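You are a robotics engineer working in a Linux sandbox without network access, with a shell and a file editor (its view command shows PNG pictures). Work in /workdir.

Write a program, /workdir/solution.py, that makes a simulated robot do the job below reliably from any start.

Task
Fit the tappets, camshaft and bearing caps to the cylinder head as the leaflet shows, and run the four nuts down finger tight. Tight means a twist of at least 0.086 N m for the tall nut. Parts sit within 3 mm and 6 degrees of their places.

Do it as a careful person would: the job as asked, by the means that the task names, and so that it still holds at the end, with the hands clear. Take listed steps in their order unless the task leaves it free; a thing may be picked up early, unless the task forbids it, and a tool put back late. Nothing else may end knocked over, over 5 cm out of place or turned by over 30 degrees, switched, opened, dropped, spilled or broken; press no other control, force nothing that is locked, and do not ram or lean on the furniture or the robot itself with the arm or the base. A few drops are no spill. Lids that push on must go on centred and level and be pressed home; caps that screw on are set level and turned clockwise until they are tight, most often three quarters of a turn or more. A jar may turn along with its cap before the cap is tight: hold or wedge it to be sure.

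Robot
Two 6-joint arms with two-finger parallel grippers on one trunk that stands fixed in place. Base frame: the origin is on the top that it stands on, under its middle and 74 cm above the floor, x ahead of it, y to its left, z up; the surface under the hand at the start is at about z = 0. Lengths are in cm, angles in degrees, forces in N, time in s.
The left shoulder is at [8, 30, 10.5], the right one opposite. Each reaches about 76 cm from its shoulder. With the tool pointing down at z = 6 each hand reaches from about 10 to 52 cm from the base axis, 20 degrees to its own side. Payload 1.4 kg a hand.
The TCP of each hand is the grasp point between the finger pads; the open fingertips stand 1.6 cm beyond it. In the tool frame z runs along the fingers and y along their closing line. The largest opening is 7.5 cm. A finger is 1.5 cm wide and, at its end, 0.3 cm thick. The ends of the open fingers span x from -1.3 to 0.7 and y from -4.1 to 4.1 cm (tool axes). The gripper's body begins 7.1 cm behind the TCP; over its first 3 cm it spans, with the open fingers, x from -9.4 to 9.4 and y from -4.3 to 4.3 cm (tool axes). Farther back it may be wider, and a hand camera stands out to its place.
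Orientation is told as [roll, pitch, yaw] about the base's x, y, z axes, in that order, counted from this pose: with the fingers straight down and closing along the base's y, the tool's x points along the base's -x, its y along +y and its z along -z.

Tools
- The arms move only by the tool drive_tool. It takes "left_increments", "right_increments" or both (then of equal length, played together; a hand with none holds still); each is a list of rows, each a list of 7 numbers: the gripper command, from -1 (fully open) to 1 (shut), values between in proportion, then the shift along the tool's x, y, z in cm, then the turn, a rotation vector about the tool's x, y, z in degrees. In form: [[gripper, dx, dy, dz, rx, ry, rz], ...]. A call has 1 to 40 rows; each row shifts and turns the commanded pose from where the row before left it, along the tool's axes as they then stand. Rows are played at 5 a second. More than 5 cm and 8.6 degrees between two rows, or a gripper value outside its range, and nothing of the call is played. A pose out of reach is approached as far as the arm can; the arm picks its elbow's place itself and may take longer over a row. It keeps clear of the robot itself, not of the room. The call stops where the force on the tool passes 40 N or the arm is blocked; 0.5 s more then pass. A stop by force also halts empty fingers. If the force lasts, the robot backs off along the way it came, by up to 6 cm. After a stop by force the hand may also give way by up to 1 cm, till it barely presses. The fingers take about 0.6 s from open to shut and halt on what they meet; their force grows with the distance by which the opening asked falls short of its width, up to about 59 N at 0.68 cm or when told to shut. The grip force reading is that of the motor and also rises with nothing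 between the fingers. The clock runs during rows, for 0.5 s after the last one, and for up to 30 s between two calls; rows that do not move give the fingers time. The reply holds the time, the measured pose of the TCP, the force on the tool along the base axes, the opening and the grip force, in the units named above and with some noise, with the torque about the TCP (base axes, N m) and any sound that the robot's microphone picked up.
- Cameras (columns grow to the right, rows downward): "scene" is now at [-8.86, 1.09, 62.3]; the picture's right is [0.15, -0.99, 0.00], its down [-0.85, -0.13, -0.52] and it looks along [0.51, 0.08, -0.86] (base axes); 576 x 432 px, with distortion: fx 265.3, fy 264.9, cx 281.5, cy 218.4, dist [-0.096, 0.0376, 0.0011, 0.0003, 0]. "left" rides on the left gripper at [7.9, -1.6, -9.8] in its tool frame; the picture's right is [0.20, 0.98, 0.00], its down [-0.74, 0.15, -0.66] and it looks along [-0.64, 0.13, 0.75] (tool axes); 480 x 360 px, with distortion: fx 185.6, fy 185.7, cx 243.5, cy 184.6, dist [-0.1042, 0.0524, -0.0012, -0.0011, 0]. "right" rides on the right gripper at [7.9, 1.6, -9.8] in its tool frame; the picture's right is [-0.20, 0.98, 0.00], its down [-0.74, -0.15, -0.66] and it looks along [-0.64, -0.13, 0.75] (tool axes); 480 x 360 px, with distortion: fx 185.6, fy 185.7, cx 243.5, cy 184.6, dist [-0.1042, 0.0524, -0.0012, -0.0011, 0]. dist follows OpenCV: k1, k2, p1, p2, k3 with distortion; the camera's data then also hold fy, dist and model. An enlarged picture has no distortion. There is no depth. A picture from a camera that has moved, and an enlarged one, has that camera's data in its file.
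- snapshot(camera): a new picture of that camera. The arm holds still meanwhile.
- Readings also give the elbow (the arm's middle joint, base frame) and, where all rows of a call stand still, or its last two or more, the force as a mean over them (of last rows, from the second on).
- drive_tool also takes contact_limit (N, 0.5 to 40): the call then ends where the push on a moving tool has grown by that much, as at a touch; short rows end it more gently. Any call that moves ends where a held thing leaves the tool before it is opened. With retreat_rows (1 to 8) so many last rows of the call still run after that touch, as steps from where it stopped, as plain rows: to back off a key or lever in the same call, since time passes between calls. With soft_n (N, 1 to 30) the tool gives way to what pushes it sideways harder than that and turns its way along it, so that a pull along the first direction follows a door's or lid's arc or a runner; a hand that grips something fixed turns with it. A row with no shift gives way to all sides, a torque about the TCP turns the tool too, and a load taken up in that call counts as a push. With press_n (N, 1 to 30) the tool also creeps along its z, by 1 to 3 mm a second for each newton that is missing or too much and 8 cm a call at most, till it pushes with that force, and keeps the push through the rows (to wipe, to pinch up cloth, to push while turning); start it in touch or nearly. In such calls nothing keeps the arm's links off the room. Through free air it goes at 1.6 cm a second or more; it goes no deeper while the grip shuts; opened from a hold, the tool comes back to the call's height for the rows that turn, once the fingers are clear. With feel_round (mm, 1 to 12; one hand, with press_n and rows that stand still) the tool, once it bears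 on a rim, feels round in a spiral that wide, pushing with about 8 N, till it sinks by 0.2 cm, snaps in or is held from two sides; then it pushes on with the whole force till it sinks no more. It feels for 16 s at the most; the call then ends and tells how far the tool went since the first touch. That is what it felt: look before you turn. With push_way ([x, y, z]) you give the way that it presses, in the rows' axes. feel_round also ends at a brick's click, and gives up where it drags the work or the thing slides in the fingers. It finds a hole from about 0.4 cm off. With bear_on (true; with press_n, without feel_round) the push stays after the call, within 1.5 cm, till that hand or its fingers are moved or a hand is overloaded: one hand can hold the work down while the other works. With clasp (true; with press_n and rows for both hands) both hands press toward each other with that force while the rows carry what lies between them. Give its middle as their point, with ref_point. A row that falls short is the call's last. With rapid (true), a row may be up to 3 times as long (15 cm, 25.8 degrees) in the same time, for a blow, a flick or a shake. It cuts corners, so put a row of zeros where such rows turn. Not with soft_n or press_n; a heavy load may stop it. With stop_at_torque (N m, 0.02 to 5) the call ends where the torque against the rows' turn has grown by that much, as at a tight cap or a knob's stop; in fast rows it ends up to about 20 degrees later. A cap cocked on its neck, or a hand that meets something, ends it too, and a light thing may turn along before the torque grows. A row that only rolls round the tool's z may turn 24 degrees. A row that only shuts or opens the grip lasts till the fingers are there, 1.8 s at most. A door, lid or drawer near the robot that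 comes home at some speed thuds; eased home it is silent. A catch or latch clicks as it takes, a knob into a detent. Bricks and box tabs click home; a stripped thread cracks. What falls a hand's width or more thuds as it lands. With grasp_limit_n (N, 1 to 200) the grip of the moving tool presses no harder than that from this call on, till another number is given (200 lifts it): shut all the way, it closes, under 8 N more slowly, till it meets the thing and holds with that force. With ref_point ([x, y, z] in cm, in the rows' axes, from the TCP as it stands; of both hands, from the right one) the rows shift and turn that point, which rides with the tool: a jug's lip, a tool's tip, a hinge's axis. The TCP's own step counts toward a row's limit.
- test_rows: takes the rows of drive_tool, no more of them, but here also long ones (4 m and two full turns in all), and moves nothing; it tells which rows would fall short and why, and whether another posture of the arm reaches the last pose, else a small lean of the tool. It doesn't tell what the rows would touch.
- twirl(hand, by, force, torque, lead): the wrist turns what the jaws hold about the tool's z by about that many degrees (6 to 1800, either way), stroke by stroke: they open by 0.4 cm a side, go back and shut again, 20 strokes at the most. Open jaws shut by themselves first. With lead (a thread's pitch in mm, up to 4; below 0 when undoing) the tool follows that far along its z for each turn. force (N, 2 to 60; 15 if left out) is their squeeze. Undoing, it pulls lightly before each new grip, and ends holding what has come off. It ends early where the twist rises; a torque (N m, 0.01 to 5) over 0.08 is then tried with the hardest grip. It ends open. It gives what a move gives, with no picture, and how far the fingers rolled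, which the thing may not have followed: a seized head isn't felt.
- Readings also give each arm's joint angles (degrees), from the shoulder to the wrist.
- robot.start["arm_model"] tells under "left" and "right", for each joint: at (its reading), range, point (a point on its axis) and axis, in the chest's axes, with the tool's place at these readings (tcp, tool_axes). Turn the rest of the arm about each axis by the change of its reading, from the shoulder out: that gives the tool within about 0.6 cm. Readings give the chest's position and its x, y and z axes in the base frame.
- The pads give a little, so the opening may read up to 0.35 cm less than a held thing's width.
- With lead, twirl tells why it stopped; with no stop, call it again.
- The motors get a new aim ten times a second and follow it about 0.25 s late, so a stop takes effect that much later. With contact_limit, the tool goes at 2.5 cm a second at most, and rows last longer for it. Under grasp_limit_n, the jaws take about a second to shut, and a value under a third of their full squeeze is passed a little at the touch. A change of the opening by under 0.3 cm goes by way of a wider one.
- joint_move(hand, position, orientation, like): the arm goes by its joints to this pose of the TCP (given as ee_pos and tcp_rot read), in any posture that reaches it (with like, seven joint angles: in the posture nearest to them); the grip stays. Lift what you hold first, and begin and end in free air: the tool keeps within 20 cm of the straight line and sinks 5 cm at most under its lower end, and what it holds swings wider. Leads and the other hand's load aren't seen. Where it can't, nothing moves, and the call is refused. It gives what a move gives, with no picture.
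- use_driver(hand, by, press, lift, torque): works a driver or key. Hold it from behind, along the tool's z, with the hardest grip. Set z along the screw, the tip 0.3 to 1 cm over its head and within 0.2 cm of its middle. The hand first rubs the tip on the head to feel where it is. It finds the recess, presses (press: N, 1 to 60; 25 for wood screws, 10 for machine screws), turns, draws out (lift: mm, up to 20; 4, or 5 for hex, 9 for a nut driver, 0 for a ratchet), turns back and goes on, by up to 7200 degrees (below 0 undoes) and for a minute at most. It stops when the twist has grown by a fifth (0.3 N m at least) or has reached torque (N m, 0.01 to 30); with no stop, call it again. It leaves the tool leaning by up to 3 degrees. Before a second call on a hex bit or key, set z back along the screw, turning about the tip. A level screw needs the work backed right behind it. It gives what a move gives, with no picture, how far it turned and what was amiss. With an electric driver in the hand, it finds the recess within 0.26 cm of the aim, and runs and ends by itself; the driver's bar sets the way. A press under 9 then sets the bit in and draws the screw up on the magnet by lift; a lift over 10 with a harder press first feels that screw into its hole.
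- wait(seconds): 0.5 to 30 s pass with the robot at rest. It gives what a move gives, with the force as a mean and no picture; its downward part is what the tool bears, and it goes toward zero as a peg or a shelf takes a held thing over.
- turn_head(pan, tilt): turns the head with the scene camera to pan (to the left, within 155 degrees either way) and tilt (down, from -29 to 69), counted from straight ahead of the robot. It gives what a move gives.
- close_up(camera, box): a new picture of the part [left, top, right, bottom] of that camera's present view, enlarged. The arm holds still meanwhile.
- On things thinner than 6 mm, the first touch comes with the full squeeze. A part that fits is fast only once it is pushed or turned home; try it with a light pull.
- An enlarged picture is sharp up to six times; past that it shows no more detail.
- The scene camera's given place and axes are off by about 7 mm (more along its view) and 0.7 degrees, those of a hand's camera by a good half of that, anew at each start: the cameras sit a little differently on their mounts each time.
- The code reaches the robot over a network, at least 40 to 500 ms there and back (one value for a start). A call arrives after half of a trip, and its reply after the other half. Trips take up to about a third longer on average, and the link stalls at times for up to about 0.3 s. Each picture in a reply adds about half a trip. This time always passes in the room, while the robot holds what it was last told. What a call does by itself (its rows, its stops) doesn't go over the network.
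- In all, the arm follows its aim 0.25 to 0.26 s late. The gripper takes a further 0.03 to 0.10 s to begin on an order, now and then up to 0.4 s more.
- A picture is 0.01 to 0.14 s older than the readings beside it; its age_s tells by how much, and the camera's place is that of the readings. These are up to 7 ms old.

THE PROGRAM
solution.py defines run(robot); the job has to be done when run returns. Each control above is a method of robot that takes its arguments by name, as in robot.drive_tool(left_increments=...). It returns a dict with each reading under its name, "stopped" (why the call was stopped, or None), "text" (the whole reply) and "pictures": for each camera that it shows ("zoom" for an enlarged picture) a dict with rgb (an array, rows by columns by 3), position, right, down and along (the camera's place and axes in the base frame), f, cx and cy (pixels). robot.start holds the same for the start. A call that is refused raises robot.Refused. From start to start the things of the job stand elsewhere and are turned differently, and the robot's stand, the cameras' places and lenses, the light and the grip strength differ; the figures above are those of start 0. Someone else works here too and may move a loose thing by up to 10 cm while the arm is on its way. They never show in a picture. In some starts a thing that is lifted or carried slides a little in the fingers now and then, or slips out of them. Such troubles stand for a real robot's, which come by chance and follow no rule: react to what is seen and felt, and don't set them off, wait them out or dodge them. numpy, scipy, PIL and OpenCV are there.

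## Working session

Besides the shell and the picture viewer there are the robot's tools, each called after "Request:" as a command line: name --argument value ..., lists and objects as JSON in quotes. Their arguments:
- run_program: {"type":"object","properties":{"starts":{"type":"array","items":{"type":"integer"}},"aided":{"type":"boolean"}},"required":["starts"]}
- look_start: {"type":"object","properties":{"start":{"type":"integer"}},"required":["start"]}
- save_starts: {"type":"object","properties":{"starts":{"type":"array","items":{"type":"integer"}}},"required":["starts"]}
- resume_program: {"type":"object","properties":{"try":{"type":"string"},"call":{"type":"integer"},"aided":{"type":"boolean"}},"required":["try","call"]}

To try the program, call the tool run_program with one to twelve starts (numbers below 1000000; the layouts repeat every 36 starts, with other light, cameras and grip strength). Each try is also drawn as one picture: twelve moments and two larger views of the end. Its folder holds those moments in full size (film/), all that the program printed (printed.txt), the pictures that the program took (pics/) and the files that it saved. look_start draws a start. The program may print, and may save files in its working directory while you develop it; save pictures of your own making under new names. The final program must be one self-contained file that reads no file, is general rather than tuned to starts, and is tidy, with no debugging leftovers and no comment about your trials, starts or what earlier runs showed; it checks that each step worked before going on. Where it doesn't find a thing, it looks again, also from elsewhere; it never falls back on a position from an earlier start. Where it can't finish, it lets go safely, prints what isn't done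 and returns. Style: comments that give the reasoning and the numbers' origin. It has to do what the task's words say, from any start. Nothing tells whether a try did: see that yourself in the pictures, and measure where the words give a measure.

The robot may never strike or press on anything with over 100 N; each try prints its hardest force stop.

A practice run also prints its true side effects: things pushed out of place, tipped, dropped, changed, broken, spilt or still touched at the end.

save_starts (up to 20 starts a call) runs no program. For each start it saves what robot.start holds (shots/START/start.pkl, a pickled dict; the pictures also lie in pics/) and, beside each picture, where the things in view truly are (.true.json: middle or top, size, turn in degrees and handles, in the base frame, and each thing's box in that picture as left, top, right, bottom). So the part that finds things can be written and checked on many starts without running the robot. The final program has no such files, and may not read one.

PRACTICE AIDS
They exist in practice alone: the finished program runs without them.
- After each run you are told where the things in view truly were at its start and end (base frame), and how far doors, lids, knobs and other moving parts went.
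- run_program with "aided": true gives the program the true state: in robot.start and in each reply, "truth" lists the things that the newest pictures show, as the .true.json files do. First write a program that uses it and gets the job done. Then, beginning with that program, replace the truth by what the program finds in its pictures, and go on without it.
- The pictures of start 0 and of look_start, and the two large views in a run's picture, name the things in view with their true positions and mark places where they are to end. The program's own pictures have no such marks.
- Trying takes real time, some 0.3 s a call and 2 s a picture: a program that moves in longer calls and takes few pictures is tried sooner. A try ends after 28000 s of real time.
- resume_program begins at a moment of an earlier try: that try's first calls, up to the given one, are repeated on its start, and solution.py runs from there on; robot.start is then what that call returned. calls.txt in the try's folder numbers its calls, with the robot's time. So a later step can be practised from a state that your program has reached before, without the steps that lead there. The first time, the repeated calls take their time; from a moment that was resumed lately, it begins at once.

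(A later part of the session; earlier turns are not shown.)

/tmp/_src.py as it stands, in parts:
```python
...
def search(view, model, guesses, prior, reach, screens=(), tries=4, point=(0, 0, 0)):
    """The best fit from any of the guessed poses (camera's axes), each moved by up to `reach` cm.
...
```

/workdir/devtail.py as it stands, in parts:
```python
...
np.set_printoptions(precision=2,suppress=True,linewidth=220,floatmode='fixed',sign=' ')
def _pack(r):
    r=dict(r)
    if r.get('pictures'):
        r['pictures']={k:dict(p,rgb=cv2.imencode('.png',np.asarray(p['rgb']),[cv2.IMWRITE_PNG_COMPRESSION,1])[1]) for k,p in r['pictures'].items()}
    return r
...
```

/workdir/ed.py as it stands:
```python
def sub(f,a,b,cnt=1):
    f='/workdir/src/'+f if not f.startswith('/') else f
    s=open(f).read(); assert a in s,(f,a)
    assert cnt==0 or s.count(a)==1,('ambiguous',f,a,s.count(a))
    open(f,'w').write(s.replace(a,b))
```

Request:
run_program --starts '[1,4,5,6,7,8,9,11]' --aided true

```text
start 1: the program ran to its end; ended at 259 s after 144 calls; force stops 0; side effects: none; picture: runs/019_start1/film.png
truly, at the start (base frame, cm): small black tappet middle [51.3, -20.8, 1.3], turned 50.0 degrees; large bright tappet middle [43.7, -16.5, 1.3], turned -149.0 degrees; small black tappet middle [44.3, 27.4, 1.3], turned -135.0 degrees; bearing cap middle [39.9, 39.3, 0.9], turned -166.0 degrees; bearing cap middle [13.8, -11.6, 0.9], turned 13.0 degrees; camshaft middle [44.0, 0.7, 3.7], turned -90.0 degrees; tall nut middle [32.0, 31.9, 0.7], turned -92.0 degrees; tall nut middle [15.6, 22.6, 0.7], turned 96.0 degrees; tall nut middle [19.4, -9.1, 0.7], turned 158.0 degrees; tall nut middle [14.3, -20.1, 0.7], turned 30.0 degrees; leaflet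 middle [63.3, 4.2, 13.3], turned -93.0 degrees
truly, at the end (base frame, cm): small black tappet middle [51.3, -20.8, 1.3], turned 50.0 degrees; large bright tappet middle [38.7, 1.2, 1.4], turned -29.0 degrees; large bright tappet middle [20.5, 43.3, 1.3], turned 77.0 degrees; small black tappet middle [44.3, 27.4, 1.3], turned -135.0 degrees; bearing cap middle [39.9, 39.3, 0.9], turned -166.0 degrees; bearing cap middle [13.8, -11.6, 0.9], turned 13.0 degrees; camshaft middle [44.0, 0.7, 3.7], turned -90.0 degrees; tall nut middle [32.0, 31.9, 0.7], turned -92.0 degrees; tall nut middle [15.6, 22.6, 0.7], turned 96.0 degrees; tall nut middle [19.4, -9.1, 0.7], turned 158.0 degrees; tall nut middle [14.3, -20.1, 0.7], turned 30.0 degrees
32   3.56] yaw 90 tilt 2 (array([-0.02, -0.38, -0.14]), -90.0, 0)
      cap [ 39.80  39.28   0.83] yaw -166 tilt 0 (array([-0.10, -0.02, -0.07]), -166.0, 0)
      cap [ 13.87 -11.69   0.83] yaw -167 tilt 0 (array([ 0.07, -0.09, -0.07]), 13.0, 0)
      large tappet [ 20.32  43.21   1.30] yaw 90 tilt 0 (array([-0.18, -0.09,  0.00]), 77.0, 0)
      small tappet [ 51.14 -20.75   1.25] yaw 90 tilt 0 (array([-0.16,  0.05, -0.05]), 50.0, 0)
      small tappet [ 44.13  27.38   1.26] yaw 90 tilt 0 (array([-0.17, -0.02, -0.04]), -135.0, 0)
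      nut [ 31.92  31.89   0.71] yaw 148 tilt 0 (array([-0.08, -0.01,  0.01]), -92.0, 0)
      nut [ 15.55  22.56   0.73] yaw 96 tilt 0 (array([-0.05, -0.04,  0.03]), 96.0, 0)
      nut [ 14.37 -20.15   0.73] yaw 91 tilt 0 (array([ 0.07, -0.05,  0.03]), 30.0, 0)
      nut [19.36 -9.11  0.73] yaw 99 tilt 0 (array([-0.04, -0.01,  0.03]), 158.0, 0)
      large tappet [ 38.60   0.99   1.42] yaw -29 tilt 90 (array([-0.10, -0.21,  0.02]), -29.0, 90)
Setback: no hand can stand the large tappet up.
144 t259 TROUBLE at ['step', 'fit_next'] [('left', array([ 25.87,  37.81,  16.94])), ('right', array([ 26.15, -37.11,  16.40]))] 
Setback: no hand can stand the large tappet up.
144 t259 TROUBLE at ['step', 'fit_next'] [('left', array([ 25.87,  37.81,  16.94])), ('right', array([ 26.15, -37.11,  16.40]))] 
Setback: no hand can stand the large tappet up.
144 t259 TROUBLE at ['step', 'fit_next'] [('left', array([ 25.87,  37.81,  16.94])), ('right', array([ 26.15, -37.11,  16.40]))] 
Setback: no hand can stand the large tappet up.
144 t259 TROUBLE at ['step', 'fit_next'] [('left', array([ 25.87,  37.81,  16.94])), ('right', array([ 26.15, -37.11,  16.40]))] 
Setback: no hand can stand the large tappet up.
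144 t259 TROUBLE at ['step', 'fit_next'] [('left', array([ 25.87,  37.81,  16.94])), ('right', array([ 26.15, -37.11,  16.40]))] 
Setback: no hand can stand the large tappet up.
144 t259 TROUBLE at ['step', 'fit_next'] [('left', array([ 25.87,  37.81,  16.94])), ('right', array([ 26.15, -37.11,  16.40]))] 
Not done: the large tappet at -2.4 cm is not fitted; the large tappet at 2.4 cm is not fitted; the small tappet at -9.6 cm is not fitted; the small tappet at 9.6 cm is not fitted; the camshaft is not fitted; the cap at -6.0 cm is not fitted; the cap at 6.0 cm is not fitted; the nut at -2.8, -6.0 cm is not fitted; the nut at -2.8, 6.0 cm is not fitted; the nut at 2.8, -6.0 cm is not fitted; the nut at 2.8, 6.0 cm is not fitted.
real 550 cpu 141

start 4: the program ran to its end; ended at 1576 s after 834 calls; force stops 0; side effects: none; picture: runs/019_start4/film.png
truly, at the start (base frame, cm): small black tappet middle [42.9, -31.5, 1.3], turned -99.0 degrees; large bright tappet middle [35.8, -23.5, 1.3], turned 160.0 degrees; large bright tappet middle [31.0, 26.4, 1.3], turned -44.0 degrees; small black tappet middle [13.7, -3.6, 1.3], turned 134.0 degrees; bearing cap middle [32.8, 17.3, 0.9], turned -113.0 degrees; bearing cap middle [40.1, -44.4, 0.9], turned -74.0 degrees; camshaft middle [44.0, -4.3, 3.7], turned -90.0 degrees; tall nut middle [33.6, 35.0, 0.7], turned -103.0 degrees; tall nut middle [12.9, 13.4, 0.7], turned -84.0 degrees; tall nut middle [29.4, -32.0, 0.7], turned -99.0 degrees; tall nut middle [26.4, -26.3, 0.7], turned 120.0 degrees; leaflet middle [62.8, -8.9, 13.3], turned -83.0 degrees
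truly, at the end (base frame, cm): small black tappet middle [31.0, -14.3, 7.3], turned -51.0 degrees; large bright tappet middle [31.0, -2.3, 7.3], turned 92.0 degrees; large bright tappet middle [31.0, -7.1, 7.3], turned -103.0 degrees; small black tappet middle [31.0, 4.9, 7.3], turned -64.0 degrees; bearing cap middle [31.0, 1.3, 10.9], turned -90.0 degrees; bearing cap middle [33.5, -12.7, 10.0], turned 175.0 degrees; camshaft middle [31.0, -3.4, 10.0], turned -90.0 degrees; tall nut middle [33.6, 35.0, 0.7], turned -103.0 degrees; tall nut middle [12.9, 13.4, 0.7], turned -84.0 degrees; tall nut middle [29.4, -32.0, 0.7], turned -99.0 degrees; tall nut middle [26.4, -26.3, 0.7], turned 120.0 degrees
9 scene sees cap fallen rank 2 merit 0.55 overlap 0.87 0.57 166 
     809 scene sees cap fallen rank 0 merit 0.53 overlap 0.74 0.55 186 
     809 scene sees cap fallen rank 1 merit 0.65 overlap 0.77 0.68 172 
     809 scene sees cap fallen rank 2 merit 0.56 overlap 0.69 0.63 71 
     811 right sees Head  0.78 240 [ 0.03  0.05  0.01] [ 0.26  0.05 -0.07]
     812 right sees cap confirm 0.41 60 [-0.82 -0.29  3.49] [ 79.10 -28.31 -39.92]
     815 right sees Head  0.78 185 [-0.17  0.03 -0.11] [ 0.06  0.28  0.20]
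     816 right sees cap confirm 0.77 50 [-0.73 -0.85  3.18] [ 75.43 -24.00 -36.30]
816 t1547 confirmed [ 31.67 -10.67   9.22] 157.72 []
     817 right sees Head  0.78 152 [-0.18  0.03 -0.09] [ 0.07  0.38  0.24]
     818 right sees cap  0.55 58 [ 0.03 -0.05  0.04] [ 0.84 -0.69 -0.46]
818 t1547    seat off [ 0.28 -0.06 -0.09] [ -0.25 157.29   3.97] []
Setback: the cap does not sit in its place.
818 t1547 TROUBLE at ['step', 'search_fallen', 'check_seat'] [('left', array([ 25.88,  37.57,  17.44])), ('right', array([ 36.44, -13.35,  17.98]))] 
     824 scene sees nut rank 0 merit 0.92 covered 1.00 1.00 94 
     825 scene sees nut rank 0 merit 0.87 covered 1.00 0.95 94 
     826 scene sees nut rank 0 merit 0.90 covered 1.00 0.98 94 
     828 scene sees nut rank 0 merit 0.89 covered 1.00 0.97 94 
828 t1557 survey: missing [] head [31.01 -4.73] 0.26 cpu 288.84 
      cap [ 31.66 -10.74   9.00] yaw 91 tilt 157 (array([ 0.66, -0.04, -1.90]), -90.0, 0)
      nut [ 29.50 -32.03   0.72] yaw 82 tilt 0 (array([ 0.10, -0.03,  0.02]), -99.0, 0)
      nut [ 33.39  34.97   0.71] yaw 135 tilt 0 (array([-0.21, -0.03,  0.01]), -103.0, 0)
      nut [ 12.85  13.35   0.74] yaw 97 tilt 0 (array([-0.05, -0.05,  0.04]), -84.0, 0)
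      nut [ 26.51 -26.40   0.71] yaw 119 tilt 0 (array([ 0.11, -0.10,  0.01]), 120.0, 0)
828 t1557 move cap right 10.15 [ 31.31 -10.78   9.83] [ 41.88 -43.84   1.83] lean 180.00 [  36.00    3.00  105.00   53.00  100.00   34.00] [  3.00  20.00 136.00 -22.00 134.00 -56.00] 
     831 right sees cap  0.44 43 [ 0.09 -0.43 -0.04] [ 0.43 -0.15  1.03]
Setback: a cap is not where it should be.
831 t1568 TROUBLE at ['step', 'fit_next', 'bring', 'pick', 'locate'] [('left', array([ 25.88,  37.58,  17.44])), ('right', array([ 32.74, -11.11,  15.07]))] 
Not done: the cap at -6.0 cm is not fitted; the nut at -2.8, -6.0 cm is not fitted; the nut at -2.8, 6.0 cm is not fitted; the nut at 2.8, -6.0 cm is not fitted; the nut at 2.8, 6.0 cm is not fitted.
real 1931 cpu 290

start 5: the program ran to its end; ended at 1789 s after 1186 calls; force stops 0; side effects: none; picture: runs/019_start5/film.png
truly, at the start (base frame, cm): small black tappet middle [44.3, -33.3, 1.3], turned 21.0 degrees; large bright tappet middle [15.2, -25.1, 1.3], turned 40.0 degrees; large bright tappet middle [39.8, 23.9, 1.3], turned -177.0 degrees; small black tappet middle [47.6, 23.8, 1.3], turned -73.0 degrees; bearing cap middle [18.0, -10.6, 0.9], turned 70.0 degrees; bearing cap middle [34.0, -26.6, 0.9], turned -28.0 degrees; camshaft middle [41.9, 12.4, 2.1], turned -27.0 degrees; tall nut middle [39.6, 36.0, 0.7], turned 134.0 degrees; tall nut middle [30.1, 27.1, 0.7], turned 113.0 degrees; tall nut middle [23.9, -30.9, 0.7], turned 82.0 degrees; tall nut middle [50.8, -23.0, 0.7], turned -167.0 degrees; leaflet middle [64.5, -4.1, 13.3], turned -90.0 degrees
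truly, at the end (base frame, cm): small black tappet middle [31.0, -14.3, 7.3], turned -159.0 degrees; large bright tappet middle [31.0, -7.1, 7.3], turned -76.0 degrees; large bright tappet middle [31.0, -2.3, 7.3], turned 152.0 degrees; small black tappet middle [31.0, 4.9, 7.3], turned -103.0 degrees; bearing cap middle [31.0, 1.2, 10.9], turned -90.0 degrees; bearing cap middle [30.9, -10.7, 10.9], turned -90.0 degrees; camshaft middle [31.0, -3.3, 10.0], turned -90.0 degrees; tall nut middle [28.2, 1.3, 13.3], turned 90.0 degrees; tall nut middle [-4.7, -5.5, 0.9], turned 157.0 degrees; tall nut middle [28.2, -10.7, 13.3], turned 90.0 degrees; tall nut middle [33.8, -10.7, 13.3], turned -90.0 degrees
eft sees nut rank 1 merit 0.11 covered 0.21 0.14 94 
1122 t1692 survey: missing ['nut'] head [31.01 -4.71] 0.04 cpu 317.10 
Setback: a nut is not to be found.
1122 t1692 TROUBLE at ['step', 'fit_next'] [('left', array([ 25.75,  37.53,  17.03])), ('right', array([ 25.78, -37.58,  16.78]))] 
     1126 scene sees nut rank 0 merit 0.00 covered 0.00 0.00 0 
     1126 scene sees nut rank 1 merit 0.42 covered 0.19 0.56 68 
1128 t1693 patch [ 62.87  18.12   1.20] 7.91 18.31 0.00 
     1129 scene sees nut fallen rank 0 merit 0.00 overlap 0.00 0.48 94 
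     1129 scene sees nut fallen rank 1 merit 0.17 overlap 0.23 0.47 94 
     1129 scene sees nut fallen rank 0 merit 0.00 overlap 0.00 0.44 94 
     1129 scene sees nut fallen rank 1 merit 0.24 overlap 0.29 0.54 94 
     1129 scene sees nut fallen rank 0 merit 0.00 overlap 0.00 0.65 94 
     1129 scene sees nut fallen rank 1 merit 0.24 overlap 0.29 0.55 94 
     1133 scene sees nut rank 0 merit 0.00 covered 0.00 0.00 0 
     1133 scene sees nut rank 1 merit 0.41 covered 0.19 0.54 70 
1136 t1711 viewpoint right 484 ['nut'] 
1141 t1717 viewpoint left 300 ['nut'] 
1145 t1726 viewpoint left 250 ['nut'] 
1149 t1734 viewpoint left 191 ['nut'] 
     1152 left sees nut rank 0 merit 0.25 covered 0.38 0.29 94 
     1152 left sees nut rank 1 merit 0.26 covered 0.34 0.31 94 
     1153 left sees nut rank 0 merit 0.21 covered 0.41 0.24 94 
     1153 left sees nut rank 1 merit 0.15 covered 0.53 0.16 94 
1155 t1741 viewpoint right 138 ['nut'] 
1159 t1748 viewpoint right 92 ['nut'] 
1164 t1755 viewpoint left 73 ['nut'] 
     1166 left sees nut rank 0 merit 0.00 covered 0.07 0.31 94 
     1166 left sees nut rank 1 merit 0.00 covered 0.06 0.13 94 
     1168 left sees nut rank 0 merit 0.16 covered 0.20 0.20 94 
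     1168 left sees nut rank 1 merit 0.10 covered 0.24 0.13 94 
1171 t1765 viewpoint left 63 ['nut'] 
1176 t1774 viewpoint right 52 ['nut'] 
     1179 right sees nut rank 0 merit 0.21 covered 0.28 0.25 94 
     1179 right sees nut rank 1 merit 0.28 covered 0.41 0.32 89 
1181 t1783 viewpoint left 51 ['nut'] 
     1184 left sees nut rank 0 merit 0.00 covered 0.00 0.00 0 
     1184 left sees nut rank 1 merit 0.08 covered 0.17 0.11 94 
1186 t1789 survey: missing ['nut'] head [31.01 -4.71] 0.04 cpu 331.50 
Setback: a nut is not to be found.
1186 t1789 TROUBLE at ['step', 'fit_next'] [('left', array([ 25.88,  37.63,  17.07])), ('right', array([ 26.00, -37.49,  17.17]))] 
Not done: the nut at 2.8, 6.0 cm is not fitted.
real 2204 cpu 332

start 6: the program ran to its end; ended at 674 s after 387 calls; force stops 0; side effects: none; picture: runs/019_start6/film.png
truly, at the start (base frame, cm): small black tappet middle [50.0, -2.0, 1.3], turned 177.0 degrees; large bright tappet middle [38.5, -14.4, 1.3], turned -159.0 degrees; large bright tappet middle [36.4, 48.2, 1.3], turned -160.0 degrees; small black tappet middle [27.9, 37.6, 1.3], turned 171.0 degrees; bearing cap middle [37.9, 35.6, 0.9], turned -164.0 degrees; bearing cap middle [12.1, 14.2, 0.9], turned -105.0 degrees; camshaft middle [44.0, 10.7, 3.7], turned -90.0 degrees; tall nut middle [21.4, 15.5, 0.7], turned 29.0 degrees; tall nut middle [29.3, 31.1, 0.7], turned -117.0 degrees; tall nut middle [59.0, -11.0, 0.7], turned 43.0 degrees; tall nut middle [24.9, -22.3, 0.7], turned -171.0 degrees; leaflet middle [65.1, 19.7, 13.3], turned -89.0 degrees
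truly, at the end (base frame, cm): small black tappet middle [50.0, -2.0, 1.3], turned 177.0 degrees; large bright tappet middle [31.0, 7.9, 7.3], turned -88.0 degrees; large bright tappet middle [31.0, 12.7, 7.3], turned 177.0 degrees; small black tappet middle [33.0, 29.2, 1.6], turned 157.0 degrees; bearing cap middle [37.9, 35.6, 0.9], turned -164.0 degrees; bearing cap middle [12.1, 14.2, 0.9], turned -105.0 degrees; camshaft middle [44.0, 10.7, 3.7], turned -90.0 degrees; tall nut middle [21.4, 15.5, 0.7], turned 29.0 degrees; tall nut middle [29.3, 31.1, 0.7], turned -117.0 degrees; tall nut middle [59.0, -11.0, 0.7], turned 43.0 degrees; tall nut middle [24.9, -22.3, 0.7], turned -171.0 degrees; leaflet middle [65.1, 19.7, 13.3], turned -89.0 degrees
121 
     375 scene sees small tappet rank 2 merit 0.37 covered 0.35 0.44 88 
     376 scene sees small tappet rank 0 merit 0.42 covered 1.00 0.45 122 
     376 scene sees small tappet rank 1 merit 0.65 covered 1.00 0.71 81 
     376 scene sees small tappet rank 2 merit 0.42 covered 1.00 0.46 84 
     377 scene sees nut rank 0 merit 0.88 covered 1.00 0.96 94 
     378 scene sees nut rank 0 merit 0.90 covered 1.00 0.97 94 
     379 scene sees nut rank 0 merit 0.88 covered 1.00 0.96 94 
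     380 scene sees small tappet rank 0 merit 0.88 covered 1.00 0.94 120 
     380 scene sees small tappet rank 1 merit 0.73 covered 1.00 0.80 87 
     380 scene sees small tappet rank 2 merit 0.79 covered 1.00 0.86 87 
     381 scene sees nut rank 0 merit 0.91 covered 1.00 0.99 94 
381 t643 survey: missing [] head [ 31.03  10.38] 0.11 cpu 163.41 
      camshaft [ 44.01  10.40   3.59] yaw 90 tilt 1 (array([ 0.01, -0.30, -0.11]), -90.0, 0)
      cap [ 12.17  14.26   0.81] yaw -105 tilt 0 (array([ 0.07,  0.06, -0.09]), -105.0, 0)
      cap [ 37.78  35.64   0.86] yaw -164 tilt 0 (array([-0.12,  0.04, -0.04]), -164.0, 0)
      small tappet [ 33.18  29.42   1.20] yaw 146 tilt 90 (array([ 0.18,  0.22, -0.40]), 157.0, 23)
      nut [ 29.24  31.21   0.70] yaw 124 tilt 0 (array([-0.06,  0.11, -0.00]), -117.0, 0)
      nut [ 21.41  15.58   0.72] yaw 149 tilt 0 (array([ 0.01,  0.08,  0.02]), 29.0, 0)
      nut [ 24.97 -22.30   0.70] yaw 128 tilt 0 (array([ 0.07,  0.00,  0.00]), -171.0, 0)
      small tappet [49.88 -1.86  1.26] yaw 90 tilt 0 (array([-0.12,  0.14, -0.04]), 177.0, 0)
      nut [ 58.88 -10.78   0.69] yaw 103 tilt 0 (array([-0.12,  0.22, -0.01]), 43.0, 0)
381 t643 move small tappet left 7.27 [ 32.45  28.35   1.20] [ 30.10  41.92   0.53] lean 72.00 [ 23.00  15.00 122.00  46.00 124.00 -26.00] [ 27.00 -24.00 158.00   2.00  92.00  -4.00] 
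     384 left sees small tappet  0.46 88 [-0.15  0.10 -0.18] [ 1.21 -0.08 -0.00]
Setback: a small tappet is not where it should be.
384 t666 TROUBLE at ['step', 'fit_next', 'bring', 'pick', 'locate'] [('left', array([ 31.15,  31.16,   5.63])), ('right', array([ 25.86, -37.10,  16.43]))] 
Not done: the small tappet at -9.6 cm is not fitted; the small tappet at 9.6 cm is not fitted; the camshaft is not fitted; the cap at -6.0 cm is not fitted; the cap at 6.0 cm is not fitted; the nut at -2.8, -6.0 cm is not fitted; the nut at -2.8, 6.0 cm is not fitted; the nut at 2.8, -6.0 cm is not fitted; the nut at 2.8, 6.0 cm is not fitted.
real 894 cpu 170

start 7: the program ran to its end; ended at 247 s after 157 calls; force stops 0; side effects: none; picture: runs/019_start7/film.png
truly, at the start (base frame, cm): small black tappet middle [38.9, -40.2, 1.3], turned -37.0 degrees; large bright tappet middle [35.1, -24.4, 1.3], turned 15.0 degrees; large bright tappet middle [19.2, 15.9, 1.3], turned 176.0 degrees; small black tappet middle [48.1, 22.3, 1.3], turned 109.0 degrees; bearing cap middle [54.1, 28.5, 0.9], turned 174.0 degrees; bearing cap middle [15.0, -17.8, 0.9], turned 5.0 degrees; camshaft middle [44.0, -4.3, 3.7], turned -90.0 degrees; tall nut middle [42.5, 15.3, 0.7], turned 47.0 degrees; tall nut middle [41.8, 21.8, 0.7], turned -129.0 degrees; tall nut middle [42.6, -32.6, 0.7], turned 38.0 degrees; tall nut middle [45.4, -24.2, 0.7], turned -165.0 degrees; leaflet middle [65.5, -14.8, 13.3], turned -86.0 degrees
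truly, at the end (base frame, cm): small black tappet middle [38.9, -40.2, 1.3], turned -37.0 degrees; large bright tappet middle [31.0, -7.1, 7.3], turned 48.0 degrees; small black tappet middle [48.1, 22.3, 1.3], turned 109.0 degrees; bearing cap middle [54.1, 28.5, 0.9], turned 174.0 degrees; bearing cap middle [15.0, -17.8, 0.9], turned 5.0 degrees; camshaft middle [44.0, -4.3, 3.7], turned -91.0 degrees; tall nut middle [42.5, 15.3, 0.7], turned 47.0 degrees; tall nut middle [41.8, 21.8, 0.7], turned -129.0 degrees; tall nut middle [42.6, -32.6, 0.7], turned 38.0 degrees; tall nut middle [45.4, -24.2, 0.7], turned -165.0 degrees; leaflet middle [65.5, -14.8, 13.3], turned -86.0 degrees
6 t242 confirmed [ 34.39   1.43   8.97] 91.00 []
157 t247 survey: missing [] head [31.07 -4.72] -0.09 cpu 58.84 
      camshaft [44.10 -4.75  3.58] yaw 89 tilt 1 (array([ 0.10, -0.45, -0.12]), -90.0, 0)
      cap [ 15.00 -17.85   0.86] yaw -176 tilt 0 (array([-0.00, -0.05, -0.04]), 5.0, 0)
      cap [ 54.14  28.37   0.83] yaw 174 tilt 0 (array([ 0.04, -0.13, -0.07]), 174.0, 0)
      small tappet [ 38.81 -40.17   1.25] yaw 90 tilt 0 (array([-0.09,  0.03, -0.05]), -37.0, 0)
      small tappet [ 48.08  22.23   1.24] yaw 90 tilt 0 (array([-0.02, -0.07, -0.06]), 109.0, 0)
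      nut [ 42.53 -32.59   0.71] yaw 98 tilt 0 (array([-0.07,  0.01,  0.01]), 38.0, 0)
      nut [ 42.55  15.21   0.70] yaw 107 tilt 0 (array([ 0.05, -0.09,  0.00]), 47.0, 0)
      nut [ 45.28 -24.22   0.70] yaw 134 tilt 0 (array([-0.12, -0.02, -0.00]), -165.0, 0)
      nut [ 41.84  21.77   0.70] yaw 111 tilt 0 (array([ 0.04, -0.03,  0.00]), -129.0, 0)
      large tappet [ 34.39   1.43   8.97] yaw -0 tilt 91 (array([-5.21, -0.47,  7.57]), -4.0, 90)
Setback: no hand can stand the large tappet up.
157 t247 TROUBLE at ['step', 'fit_next'] [('left', array([ 26.03,  37.47,  17.00])), ('right', array([ 26.47, -36.68,  16.08]))] 
Setback: no hand can stand the large tappet up.
157 t247 TROUBLE at ['step', 'fit_next'] [('left', array([ 26.03,  37.47,  17.00])), ('right', array([ 26.47, -36.68,  16.08]))] 
Setback: no hand can stand the large tappet up.
157 t247 TROUBLE at ['step', 'fit_next'] [('left', array([ 26.03,  37.47,  17.00])), ('right', array([ 26.47, -36.68,  16.08]))] 
Setback: no hand can stand the large tappet up.
157 t247 TROUBLE at ['step', 'fit_next'] [('left', array([ 26.03,  37.47,  17.00])), ('right', array([ 26.47, -36.68,  16.08]))] 
Setback: no hand can stand the large tappet up.
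157 t247 TROUBLE at ['step', 'fit_next'] [('left', array([ 26.03,  37.47,  17.00])), ('right', array([ 26.47, -36.68,  16.08]))] 
Setback: no hand can stand the large tappet up.
157 t247 TROUBLE at ['step', 'fit_next'] [('left', array([ 26.03,  37.47,  17.00])), ('right', array([ 26.47, -36.68,  16.08]))] 
Not done: the large tappet at 2.4 cm is not fitted; the small tappet at -9.6 cm is not fitted; the small tappet at 9.6 cm is not fitted; the camshaft is not fitted; the cap at -6.0 cm is not fitted; the cap at 6.0 cm is not fitted; the nut at -2.8, -6.0 cm is not fitted; the nut at -2.8, 6.0 cm is not fitted; the nut at 2.8, -6.0 cm is not fitted; the nut at 2.8, 6.0 cm is not fitted.
real 560 cpu 144

start 8: the program ran to its end; ended at 576 s after 404 calls; force stops 0; side effects: none; picture: runs/019_start8/film.png
truly, at the start (base frame, cm): small black tappet middle [31.6, -41.2, 1.3], turned 9.0 degrees; large bright tappet middle [50.6, -7.4, 1.3], turned -22.0 degrees; large bright tappet middle [20.2, 14.4, 1.3], turned 108.0 degrees; small black tappet middle [49.0, 20.4, 1.3], turned -173.0 degrees; bearing cap middle [40.7, 25.6, 0.9], turned -64.0 degrees; bearing cap middle [40.6, -22.5, 0.9], turned -77.0 degrees; camshaft middle [44.0, -4.3, 3.7], turned -90.0 degrees; tall nut middle [44.4, 33.0, 0.7], turned 53.0 degrees; tall nut middle [43.8, 10.8, 0.7], turned -88.0 degrees; tall nut middle [38.5, -34.4, 0.7], turned -178.0 degrees; tall nut middle [56.1, -28.7, 0.7], turned 171.0 degrees; leaflet middle [64.3, -3.1, 13.3], turned -89.0 degrees
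truly, at the end (base frame, cm): small black tappet middle [31.0, -14.3, 7.3], turned 57.0 degrees; large bright tappet middle [31.0, -7.1, 7.3], turned -75.0 degrees; large bright tappet middle [31.0, -2.3, 7.3], turned 78.0 degrees; small black tappet middle [31.0, 4.9, 7.3], turned 157.0 degrees; bearing cap middle [40.7, 25.6, 0.9], turned -64.0 degrees; bearing cap middle [31.0, -10.7, 10.9], turned -89.0 degrees; camshaft middle [31.0, -3.3, 10.0], turned -90.0 degrees; tall nut middle [44.4, 33.0, 0.7], turned 53.0 degrees; tall nut middle [43.8, 10.8, 0.7], turned -88.0 degrees; tall nut middle [38.5, -34.4, 0.7], turned -178.0 degrees; tall nut middle [56.1, -28.7, 0.7], turned 171.0 degrees
vered 0.14 0.33 94 
     400 scene sees cap rank 2 merit 0.47 covered 0.52 0.54 57 
     400 scene sees nut rank 0 merit 0.19 covered 0.31 0.23 94 
     400 scene sees nut rank 1 merit 0.20 covered 0.46 0.33 94 
     401 scene sees nut rank 0 merit 0.87 covered 1.00 0.95 94 
     402 scene sees nut rank 0 merit 0.91 covered 1.00 0.99 94 
     403 scene sees nut rank 0 merit 0.89 covered 1.00 0.96 94 
     404 scene sees nut rank 0 merit 0.87 covered 1.00 0.95 89 
404 t570 survey: missing [] head [31.08 -4.67] -0.10 cpu 124.32 
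      cap [ 40.77  25.62   0.86] yaw -64 tilt 0 (array([ 0.07,  0.02, -0.04]), -64.0, 0)
      cap [ 65.51  18.53   1.11] yaw -88 tilt 90 (array([24.81, -7.07,  0.21]), -64.0, 0)
      nut [ 38.48 -34.37   0.70] yaw 121 tilt 0 (array([-0.02,  0.03, -0.00]), -178.0, 0)
      nut [ 55.95 -28.69   0.69] yaw 110 tilt 0 (array([-0.15,  0.01, -0.01]), 171.0, 0)
      nut [ 44.40  32.99   0.70] yaw 115 tilt 0 (array([-0.00, -0.01,  0.00]), 53.0, 0)
      nut [ 43.78  10.79   0.69] yaw 93 tilt 0 (array([-0.02, -0.01, -0.01]), -88.0, 0)
Setback: no hand can stand the cap up.
404 t570 TROUBLE at ['step', 'fit_next'] [('left', array([ 26.07,  36.82,  16.17])), ('right', array([ 26.01, -37.50,  16.58]))] 
Setback: no hand can stand the cap up.
404 t570 TROUBLE at ['step', 'fit_next'] [('left', array([ 26.07,  36.82,  16.17])), ('right', array([ 26.01, -37.50,  16.58]))] 
Setback: no hand can stand the cap up.
404 t570 TROUBLE at ['step', 'fit_next'] [('left', array([ 26.07,  36.82,  16.17])), ('right', array([ 26.01, -37.50,  16.58]))] 
Setback: no hand can stand the cap up.
404 t570 TROUBLE at ['step', 'fit_next'] [('left', array([ 26.07,  36.82,  16.17])), ('right', array([ 26.01, -37.50,  16.58]))] 
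Setback: no hand can stand the cap up.
404 t570 TROUBLE at ['step', 'fit_next'] [('left', array([ 26.07,  36.82,  16.17])), ('right', array([ 26.01, -37.50,  16.58]))] 
Setback: no hand can stand the cap up.
404 t570 TROUBLE at ['step', 'fit_next'] [('left', array([ 26.07,  36.82,  16.17])), ('right', array([ 26.01, -37.50,  16.58]))] 
Setback: no hand can stand the cap up.
404 t570 TROUBLE at ['step', 'fit_next'] [('left', array([ 26.07,  36.82,  16.17])), ('right', array([ 26.01, -37.50,  16.58]))] 
Not done: the cap at -6.0 cm is not fitted; the cap at 6.0 cm is not fitted; the nut at -2.8, -6.0 cm is not fitted; the nut at -2.8, 6.0 cm is not fitted; the nut at 2.8, -6.0 cm is not fitted; the nut at 2.8, 6.0 cm is not fitted.
real 884 cpu 130

start 9: the program ran to its end; ended at 348 s after 225 calls; force stops 0; side effects: none; picture: runs/019_start9/film.png
truly, at the start (base frame, cm): small black tappet middle [31.4, -27.2, 1.3], turned -60.0 degrees; large bright tappet middle [39.0, -25.4, 1.3], turned -49.0 degrees; large bright tappet middle [54.0, 32.7, 1.3], turned -159.0 degrees; small black tappet middle [3.5, 11.1, 1.3], turned 136.0 degrees; bearing cap middle [26.9, 30.8, 0.9], turned -5.0 degrees; bearing cap middle [12.5, -13.0, 0.9], turned 130.0 degrees; camshaft middle [39.0, 0.7, 3.7], turned -90.0 degrees; tall nut middle [14.4, 12.2, 0.7], turned -68.0 degrees; tall nut middle [26.7, 23.0, 0.7], turned -17.0 degrees; tall nut middle [46.3, -18.9, 0.7], turned 148.0 degrees; tall nut middle [21.5, -32.5, 0.7], turned 54.0 degrees; leaflet middle [60.1, -6.7, 13.3], turned -93.0 degrees
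truly, at the end (base frame, cm): small black tappet middle [26.0, 9.9, 7.3], turned 64.0 degrees; large bright tappet middle [26.0, -2.1, 7.3], turned 12.0 degrees; large bright tappet middle [26.0, 2.7, 7.3], turned 126.0 degrees; small black tappet middle [26.2, -9.0, 8.1], turned 82.0 degrees; bearing cap middle [26.9, 30.8, 0.9], turned -5.0 degrees; bearing cap middle [12.5, -13.0, 0.9], turned 130.0 degrees; camshaft middle [39.0, 0.7, 3.7], turned -90.0 degrees; tall nut middle [14.4, 12.2, 0.7], turned -68.0 degrees; tall nut middle [26.7, 23.0, 0.7], turned -17.0 degrees; tall nut middle [46.3, -18.9, 0.7], turned 148.0 degrees; tall nut middle [21.5, -32.5, 0.7], turned 54.0 degrees
onfirm 0.66 54 [ 0.22  0.28  2.17] [ 69.69  95.32   9.16]
224 t341 confirmed [26.74 -9.12  6.82] 143.43 [('small b', [26.2, -9.0, 8.1], 82.0, 60)]
225 t348 survey: missing [] head [ 26.11   0.23] 0.19 cpu 52.28 
      camshaft [ 39.08   0.28   3.58] yaw 90 tilt 3 (array([ 0.08, -0.42, -0.12]), -90.0, 0)
      cap [ 26.88  30.76   0.85] yaw 176 tilt 0 (array([-0.02, -0.04, -0.05]), -5.0, 0)
      cap [ 12.61 -13.17   0.82] yaw -50 tilt 0 (array([ 0.11, -0.17, -0.08]), 130.0, 0)
      nut [ 46.31 -18.87   0.71] yaw 147 tilt 0 (array([ 0.01,  0.03,  0.01]), 148.0, 0)
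      nut [ 14.43  12.10   0.72] yaw 113 tilt 0 (array([ 0.03, -0.10,  0.02]), -68.0, 0)
      nut [ 21.70 -32.64   0.71] yaw 114 tilt 0 (array([ 0.20, -0.14,  0.01]), 54.0, 0)
      nut [ 26.68  22.91   0.71] yaw 103 tilt 0 (array([-0.02, -0.09,  0.01]), -17.0, 0)
      small tappet [26.74 -9.12  6.82] yaw 78 tilt 143 (array([ 0.54, -0.12, -1.28]), 82.0, 60)
Setback: no hand can stand the small tappet up.
225 t348 TROUBLE at ['step', 'fit_next'] [('left', array([ 25.84,  36.99,  16.15])), ('right', array([ 25.99, -37.39,  16.47]))] 
Setback: no hand can stand the small tappet up.
225 t348 TROUBLE at ['step', 'fit_next'] [('left', array([ 25.84,  36.99,  16.15])), ('right', array([ 25.99, -37.39,  16.47]))] 
Setback: no hand can stand the small tappet up.
225 t348 TROUBLE at ['step', 'fit_next'] [('left', array([ 25.84,  36.99,  16.15])), ('right', array([ 25.99, -37.39,  16.47]))] 
Setback: no hand can stand the small tappet up.
225 t348 TROUBLE at ['step', 'fit_next'] [('left', array([ 25.84,  36.99,  16.15])), ('right', array([ 25.99, -37.39,  16.47]))] 
Setback: no hand can stand the small tappet up.
225 t348 TROUBLE at ['step', 'fit_next'] [('left', array([ 25.84,  36.99,  16.15])), ('right', array([ 25.99, -37.39,  16.47]))] 
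Setback: no hand can stand the small tappet up.
225 t348 TROUBLE at ['step', 'fit_next'] [('left', array([ 25.84,  36.99,  16.15])), ('right', array([ 25.99, -37.39,  16.47]))] 
Setback: no hand can stand the small tappet up.
225 t348 TROUBLE at ['step', 'fit_next'] [('left', array([ 25.84,  36.99,  16.15])), ('right', array([ 25.99, -37.39,  16.47]))] 
Not done: the small tappet at -9.6 cm is not fitted; the camshaft is not fitted; the cap at -6.0 cm is not fitted; the cap at 6.0 cm is not fitted; the nut at -2.8, -6.0 cm is not fitted; the nut at -2.8, 6.0 cm is not fitted; the nut at 2.8, -6.0 cm is not fitted; the nut at 2.8, 6.0 cm is not fitted.
real 641 cpu 160

start 11: the program ran to its end; ended at 1797 s after 1162 calls; force stops 0; side effects: none; picture: runs/019_start11/film.png
truly, at the start (base frame, cm): small black tappet middle [36.3, -43.3, 1.3], turned 159.0 degrees; large bright tappet middle [25.0, -33.3, 1.3], turned -160.0 degrees; large bright tappet middle [35.1, 29.0, 1.3], turned -26.0 degrees; bearing cap middle [26.0, 21.6, 0.9], turned 104.0 degrees; bearing cap middle [41.7, -20.3, 0.9], turned -7.0 degrees; camshaft middle [43.6, 16.0, 2.0], turned 95.0 degrees; tall nut middle [3.6, 17.3, 0.7], turned -171.0 degrees; tall nut middle [43.6, -9.2, 0.7], turned 70.0 degrees; tall nut middle [16.0, -8.7, 0.7], turned 15.0 degrees; leaflet middle [61.9, 3.0, 13.3], turned -89.0 degrees
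truly, at the end (base frame, cm): small black tappet middle [26.0, -9.3, 7.3], turned -126.0 degrees; large bright tappet middle [26.0, -2.1, 7.3], turned -70.0 degrees; large bright tappet middle [26.0, 2.7, 7.3], turned -20.0 degrees; small black tappet middle [26.0, 9.9, 7.3], turned -27.0 degrees; bearing cap middle [26.0, 21.6, 0.9], turned 104.0 degrees; bearing cap middle [41.7, -20.3, 0.9], turned -7.0 degrees; camshaft middle [26.0, 0.3, 10.4], turned -90.0 degrees; tall nut middle [21.7, 40.6, 0.7], turned -24.0 degrees; tall nut middle [3.6, 17.3, 0.7], turned -171.0 degrees; tall nut middle [43.6, -9.2, 0.7], turned 70.0 degrees; tall nut middle [16.0, -8.7, 0.7], turned 15.0 degrees
15 viewpoint right 413 ['camshaft'] 
     1112 right sees camshaft  0.18 186 
     1113 right sees camshaft  0.19 178 
1115 t1723 viewpoint right 229 ['camshaft'] 
     1117 right sees camshaft  0.26 103 
     1118 right sees camshaft  0.37 99 
1120 t1733 viewpoint left 216 ['camshaft'] 
     1122 left sees camshaft  0.23 428 
     1123 left sees camshaft  0.22 384 
     1124 left sees camshaft  0.23 413 
     1125 left sees camshaft  0.22 384 
1127 t1742 viewpoint right 203 ['camshaft'] 
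     1129 right sees camshaft  0.17 227 
     1130 right sees camshaft  0.16 174 
     1131 right sees camshaft  0.18 198 
     1132 right sees camshaft  0.16 169 
1134 t1752 viewpoint left 194 ['camshaft'] 
     1136 left sees camshaft  0.35 150 
     1137 left sees camshaft  0.34 152 
1139 t1761 viewpoint left 161 ['camshaft'] 
     1141 left sees camshaft  0.13 168 
     1142 left sees camshaft  0.30 192 
1144 t1771 viewpoint right 150 ['camshaft'] 
     1146 right sees camshaft  0.37 276 
     1147 right sees camshaft  0.16 253 
1149 t1779 viewpoint right 139 ['camshaft'] 
     1151 right sees camshaft  0.41 226 
     1152 right sees camshaft  0.33 143 
     1153 right sees camshaft  0.42 188 
     1154 right sees camshaft  0.35 140 
1156 t1790 viewpoint left 139 ['camshaft'] 
     1158 left sees camshaft  0.30 192 
     1159 left sees camshaft  0.31 130 
     1160 left sees camshaft  0.33 190 
     1161 left sees camshaft  0.30 128 
1162 t1797 survey: missing ['camshaft'] head [ 26.07   0.27] -0.04 cpu 561.37 
      cap [ 25.99  21.54   0.83] yaw -76 tilt 0 (array([-0.01, -0.06, -0.07]), 104.0, 0)
      cap [ 41.65 -20.35   0.84] yaw 173 tilt 0 (array([-0.05, -0.05, -0.06]), -7.0, 0)
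      nut [  3.66  17.34   0.72] yaw 70 tilt 0 (array([ 0.06,  0.04,  0.02]), -171.0, 0)
      nut [ 21.75  40.56   0.69] yaw 96 tilt 0 (array([ 0.05, -0.04, -0.01]), -24.0, 0)
      nut [15.99 -8.76  0.72] yaw 135 tilt 0 (array([-0.01, -0.06,  0.02]), 15.0, 0)
      nut [43.50 -9.29  0.69] yaw 130 tilt 0 (array([-0.10, -0.09, -0.01]), 70.0, 0)
Setback: a camshaft is not to be found.
1162 t1797 TROUBLE at ['step', 'fit_next'] [('left', array([ 26.23,  36.94,  16.20])), ('right', array([ 26.04, -37.16,  16.47]))] 
Not done: the camshaft is not fitted; the cap at -6.0 cm is not fitted; the cap at 6.0 cm is not fitted; the nut at -2.8, -6.0 cm is not fitted; the nut at -2.8, 6.0 cm is not fitted; the nut at 2.8, -6.0 cm is not fitted; the nut at 2.8, 6.0 cm is not fitted.
real 2478 cpu 562
```

```bash
cd /workdir && python3 - <<'E'
from ed import sub
sub('/workdir/devtail.py','''def _pack(r):''','''_log=open('dev.txt','w'); _print=print
def print(*a,**k):
    _print(*a,file=_log,flush=True)
    if a and str(a[0]).startswith(('Not done','All parts','real ','The hands')): _print(str(a[0])[:200])
def _pack(r):''')
E
cat > ev.py <<'E'
"""ev.py 019 : drops and setbacks of a batch"""
import sys,glob,os,re
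for d in sorted(glob.glob('/workdir/runs/%s_start*'%sys.argv[1]),key=lambda d:int(d.split('start')[1])):
    if len(sys.argv)>2 and d.split('start')[1] not in sys.argv[2:]: continue
    f=d+'/dev.txt' if os.path.exists(d+'/dev.txt') else d+'/printed.txt'
    print('==',os.path.basename(d)); last=None; k=0; n='0'
    for l in open(f):
        m=re.match(r'\s*(\d+) ',l)
        if m: n=m.group(1)
        if 'slipped out' in l and last and 'INJECT' in last: continue
        if re.search('INJECT|Setback|confirmed|Traceback|Error|All parts|Not done',l) or ('!!' in l and 'torque grew' not in l):
            l=l.strip()[:150]
            if l!=last:
                k+=1
                if k<16: print('  ',n,l)
            last=l
E
python3 ev.py 019
```

```text
== 019_start1
   61 INJECT drop large tappet at [35.65 -2.74 14.72]
   87 87 t151 confirmed [ 38.76   1.17   1.21] 33.14 [('large b', [38.7, 1.2, 1.4], -29.0, 90)]
   92 Setback: a large tappet is not where it should be.
   144 Setback: no hand can stand the large tappet up.
   144 Not done: the large tappet at -2.4 cm is not fitted; the large tappet at 2.4 cm is not fitted; the small tappet at -9.6 cm is not fitted; the small ta
== 019_start4
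   69 INJECT drop large tappet at [35.73 -5.77 18.12]
   71 71 !! ['heard: thud']
   71 Setback: a part slipped out of the fingers.
   94 Setback: a large tappet is not where it should be.
   145 Setback: the large tappet does not show in the fingers.
   146 146 !! ['stopped in row 1 (left hand): the held thing left the tool; the commanded pose is now the measured one']
   146 Setback: a part slipped out of the fingers.
   197 197 !! ['stopped in row 7 (right hand): the held thing left the tool; the commanded pose is now the measured one']
   197 Setback: a part slipped out of the fingers.
   275 INJECT drop large tappet at [30.94 -2.12 11.87]
   301 301 t565 confirmed [30.99 -2.14  8.16] 55.58 [('large b', [30.9, -2.1, 8.2], 28.0, 53)]
   358 INJECT drop small tappet at [ 26.37   5.79  15.08]
   360 360 !! ['heard: thud']
   360 Setback: a part slipped out of the fingers.
   392 Setback: the small tappet does not show in the fingers.
== 019_start5
   106 Setback: the large tappet does not sit in its place.
   112 Setback: a large tappet is not where it should be.
   140 140 t215 confirmed [30.80 -6.95  8.13] 151.96 [('large b', [30.7, -6.9, 8.1], -136.0, 48)]
   145 Setback: a large tappet is not where it should be.
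   168 168 t287 confirmed [30.72 -6.90  8.12] 132.23 [('large b', [30.7, -6.9, 8.1], -136.0, 48)]
   265 INJECT drop small tappet at [ 34.43 -16.73  12.42]
   384 INJECT drop camshaft at [ 42.54  12.59   5.21]
   491 INJECT drop cap at [18.55 -5.83 12.73]
   576 INJECT drop nut at [ 27.90   2.08  15.67]
   727 Setback: a nut is not to be found.
   1186 Not done: the nut at 2.8, 6.0 cm is not fitted.
== 019_start6
   55 Setback: a large tappet is not where it should be.
   91 Setback: the large tappet does not show in the fingers.
   92 92 !! ['stopped in row 1 (right hand): the held thing left the tool; the commanded pose is now the measured one']
   92 Setback: a part slipped out of the fingers.
   92 INJECT drop large tappet at [ 36.91 -14.85   4.79]
   153 Setback: the large tappet does not show in the fingers.
   255 INJECT drop small tappet at [ 32.28  26.40  12.16]
   277 Setback: a small tappet is not where it should be.
   384 Not done: the small tappet at -9.6 cm is not fitted; the small tappet at 9.6 cm is not fitted; the camshaft is not fitted; the cap at -6.0 cm is not f
== 019_start7
   55 Setback: a large tappet is not where it should be.
   110 INJECT drop large tappet at [ 28.17   2.21  19.40]
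   134 Setback: a large tappet is not where it should be.
   156 156 t242 confirmed [ 34.39   1.43   8.97] 91.00 []
   157 Setback: no hand can stand the large tappet up.
   157 Not done: the large tappet at 2.4 cm is not fitted; the small tappet at -9.6 cm is not fitted; the small tappet at 9.6 cm is not fitted; the camshaft 
== 019_start8
   91 INJECT drop large tappet at [30.45 -7.45 10.89]
   194 Setback: a large tappet is not to be found.
   213 213 t312 confirmed [31.27 -7.02  8.14] 119.97 [('large b', [31.2, -7.0, 8.2], -32.0, 59)]
   302 INJECT drop small tappet at [ 30.90 -41.17   3.67]
   308 308 !! ['stopped in row 9 (right hand): the held thing left the tool; the commanded pose is now the measured one']
   308 Setback: a part slipped out of the fingers.
   387 INJECT drop cap at [ 27.97 -10.74  15.48]
   404 Setback: no hand can stand the cap up.
   404 Not done: the cap at -6.0 cm is not fitted; the cap at 6.0 cm is not fitted; the nut at -2.8, -6.0 cm is not fitted; the nut at -2.8, 6.0 cm is not fi
== 019_start9
   114 INJECT drop small tappet at [ 26.34 -10.18  11.61]
   139 139 t209 confirmed [25.90 -9.24  8.11] 57.52 [('small b', [25.7, -9.2, 8.1], -12.0, 57)]
   200 INJECT drop small tappet at [25.82 -9.56 11.39]
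   224 224 t341 confirmed [26.74 -9.12  6.82] 143.43 [('small b', [26.2, -9.0, 8.1], 82.0, 60)]
   225 Setback: no hand can stand the small tappet up.
   225 Not done: the small tappet at -9.6 cm is not fitted; the camshaft is not fitted; the cap at -6.0 cm is not fitted; the cap at 6.0 cm is not fitted; th
== 019_start11
   94 INJECT drop large tappet at [ 28.39   0.31  13.61]
   124 124 t187 confirmed [ 41.20   2.47   2.30] 178.85 [('large b', [41.3, 2.5, 2.3], -102.0, 180)]
   205 Setback: a large tappet is not where it should be.
   391 Setback: a small tappet is not to be found.
   521 INJECT drop small tappet at [ 26.19  10.51  10.46]
   546 546 t734 confirmed [ 25.90   9.72   8.09] 55.07 [('small b', [25.8, 9.7, 8.1], -144.0, 55)]
   603 INJECT drop camshaft at [27.32 -1.23 23.97]
   691 Setback: a camshaft is not to be found.
   1162 Not done: the camshaft is not fitted; the cap at -6.0 cm is not fitted; the cap at 6.0 cm is not fitted; the nut at -2.8, -6.0 cm is not fitted; the n
```

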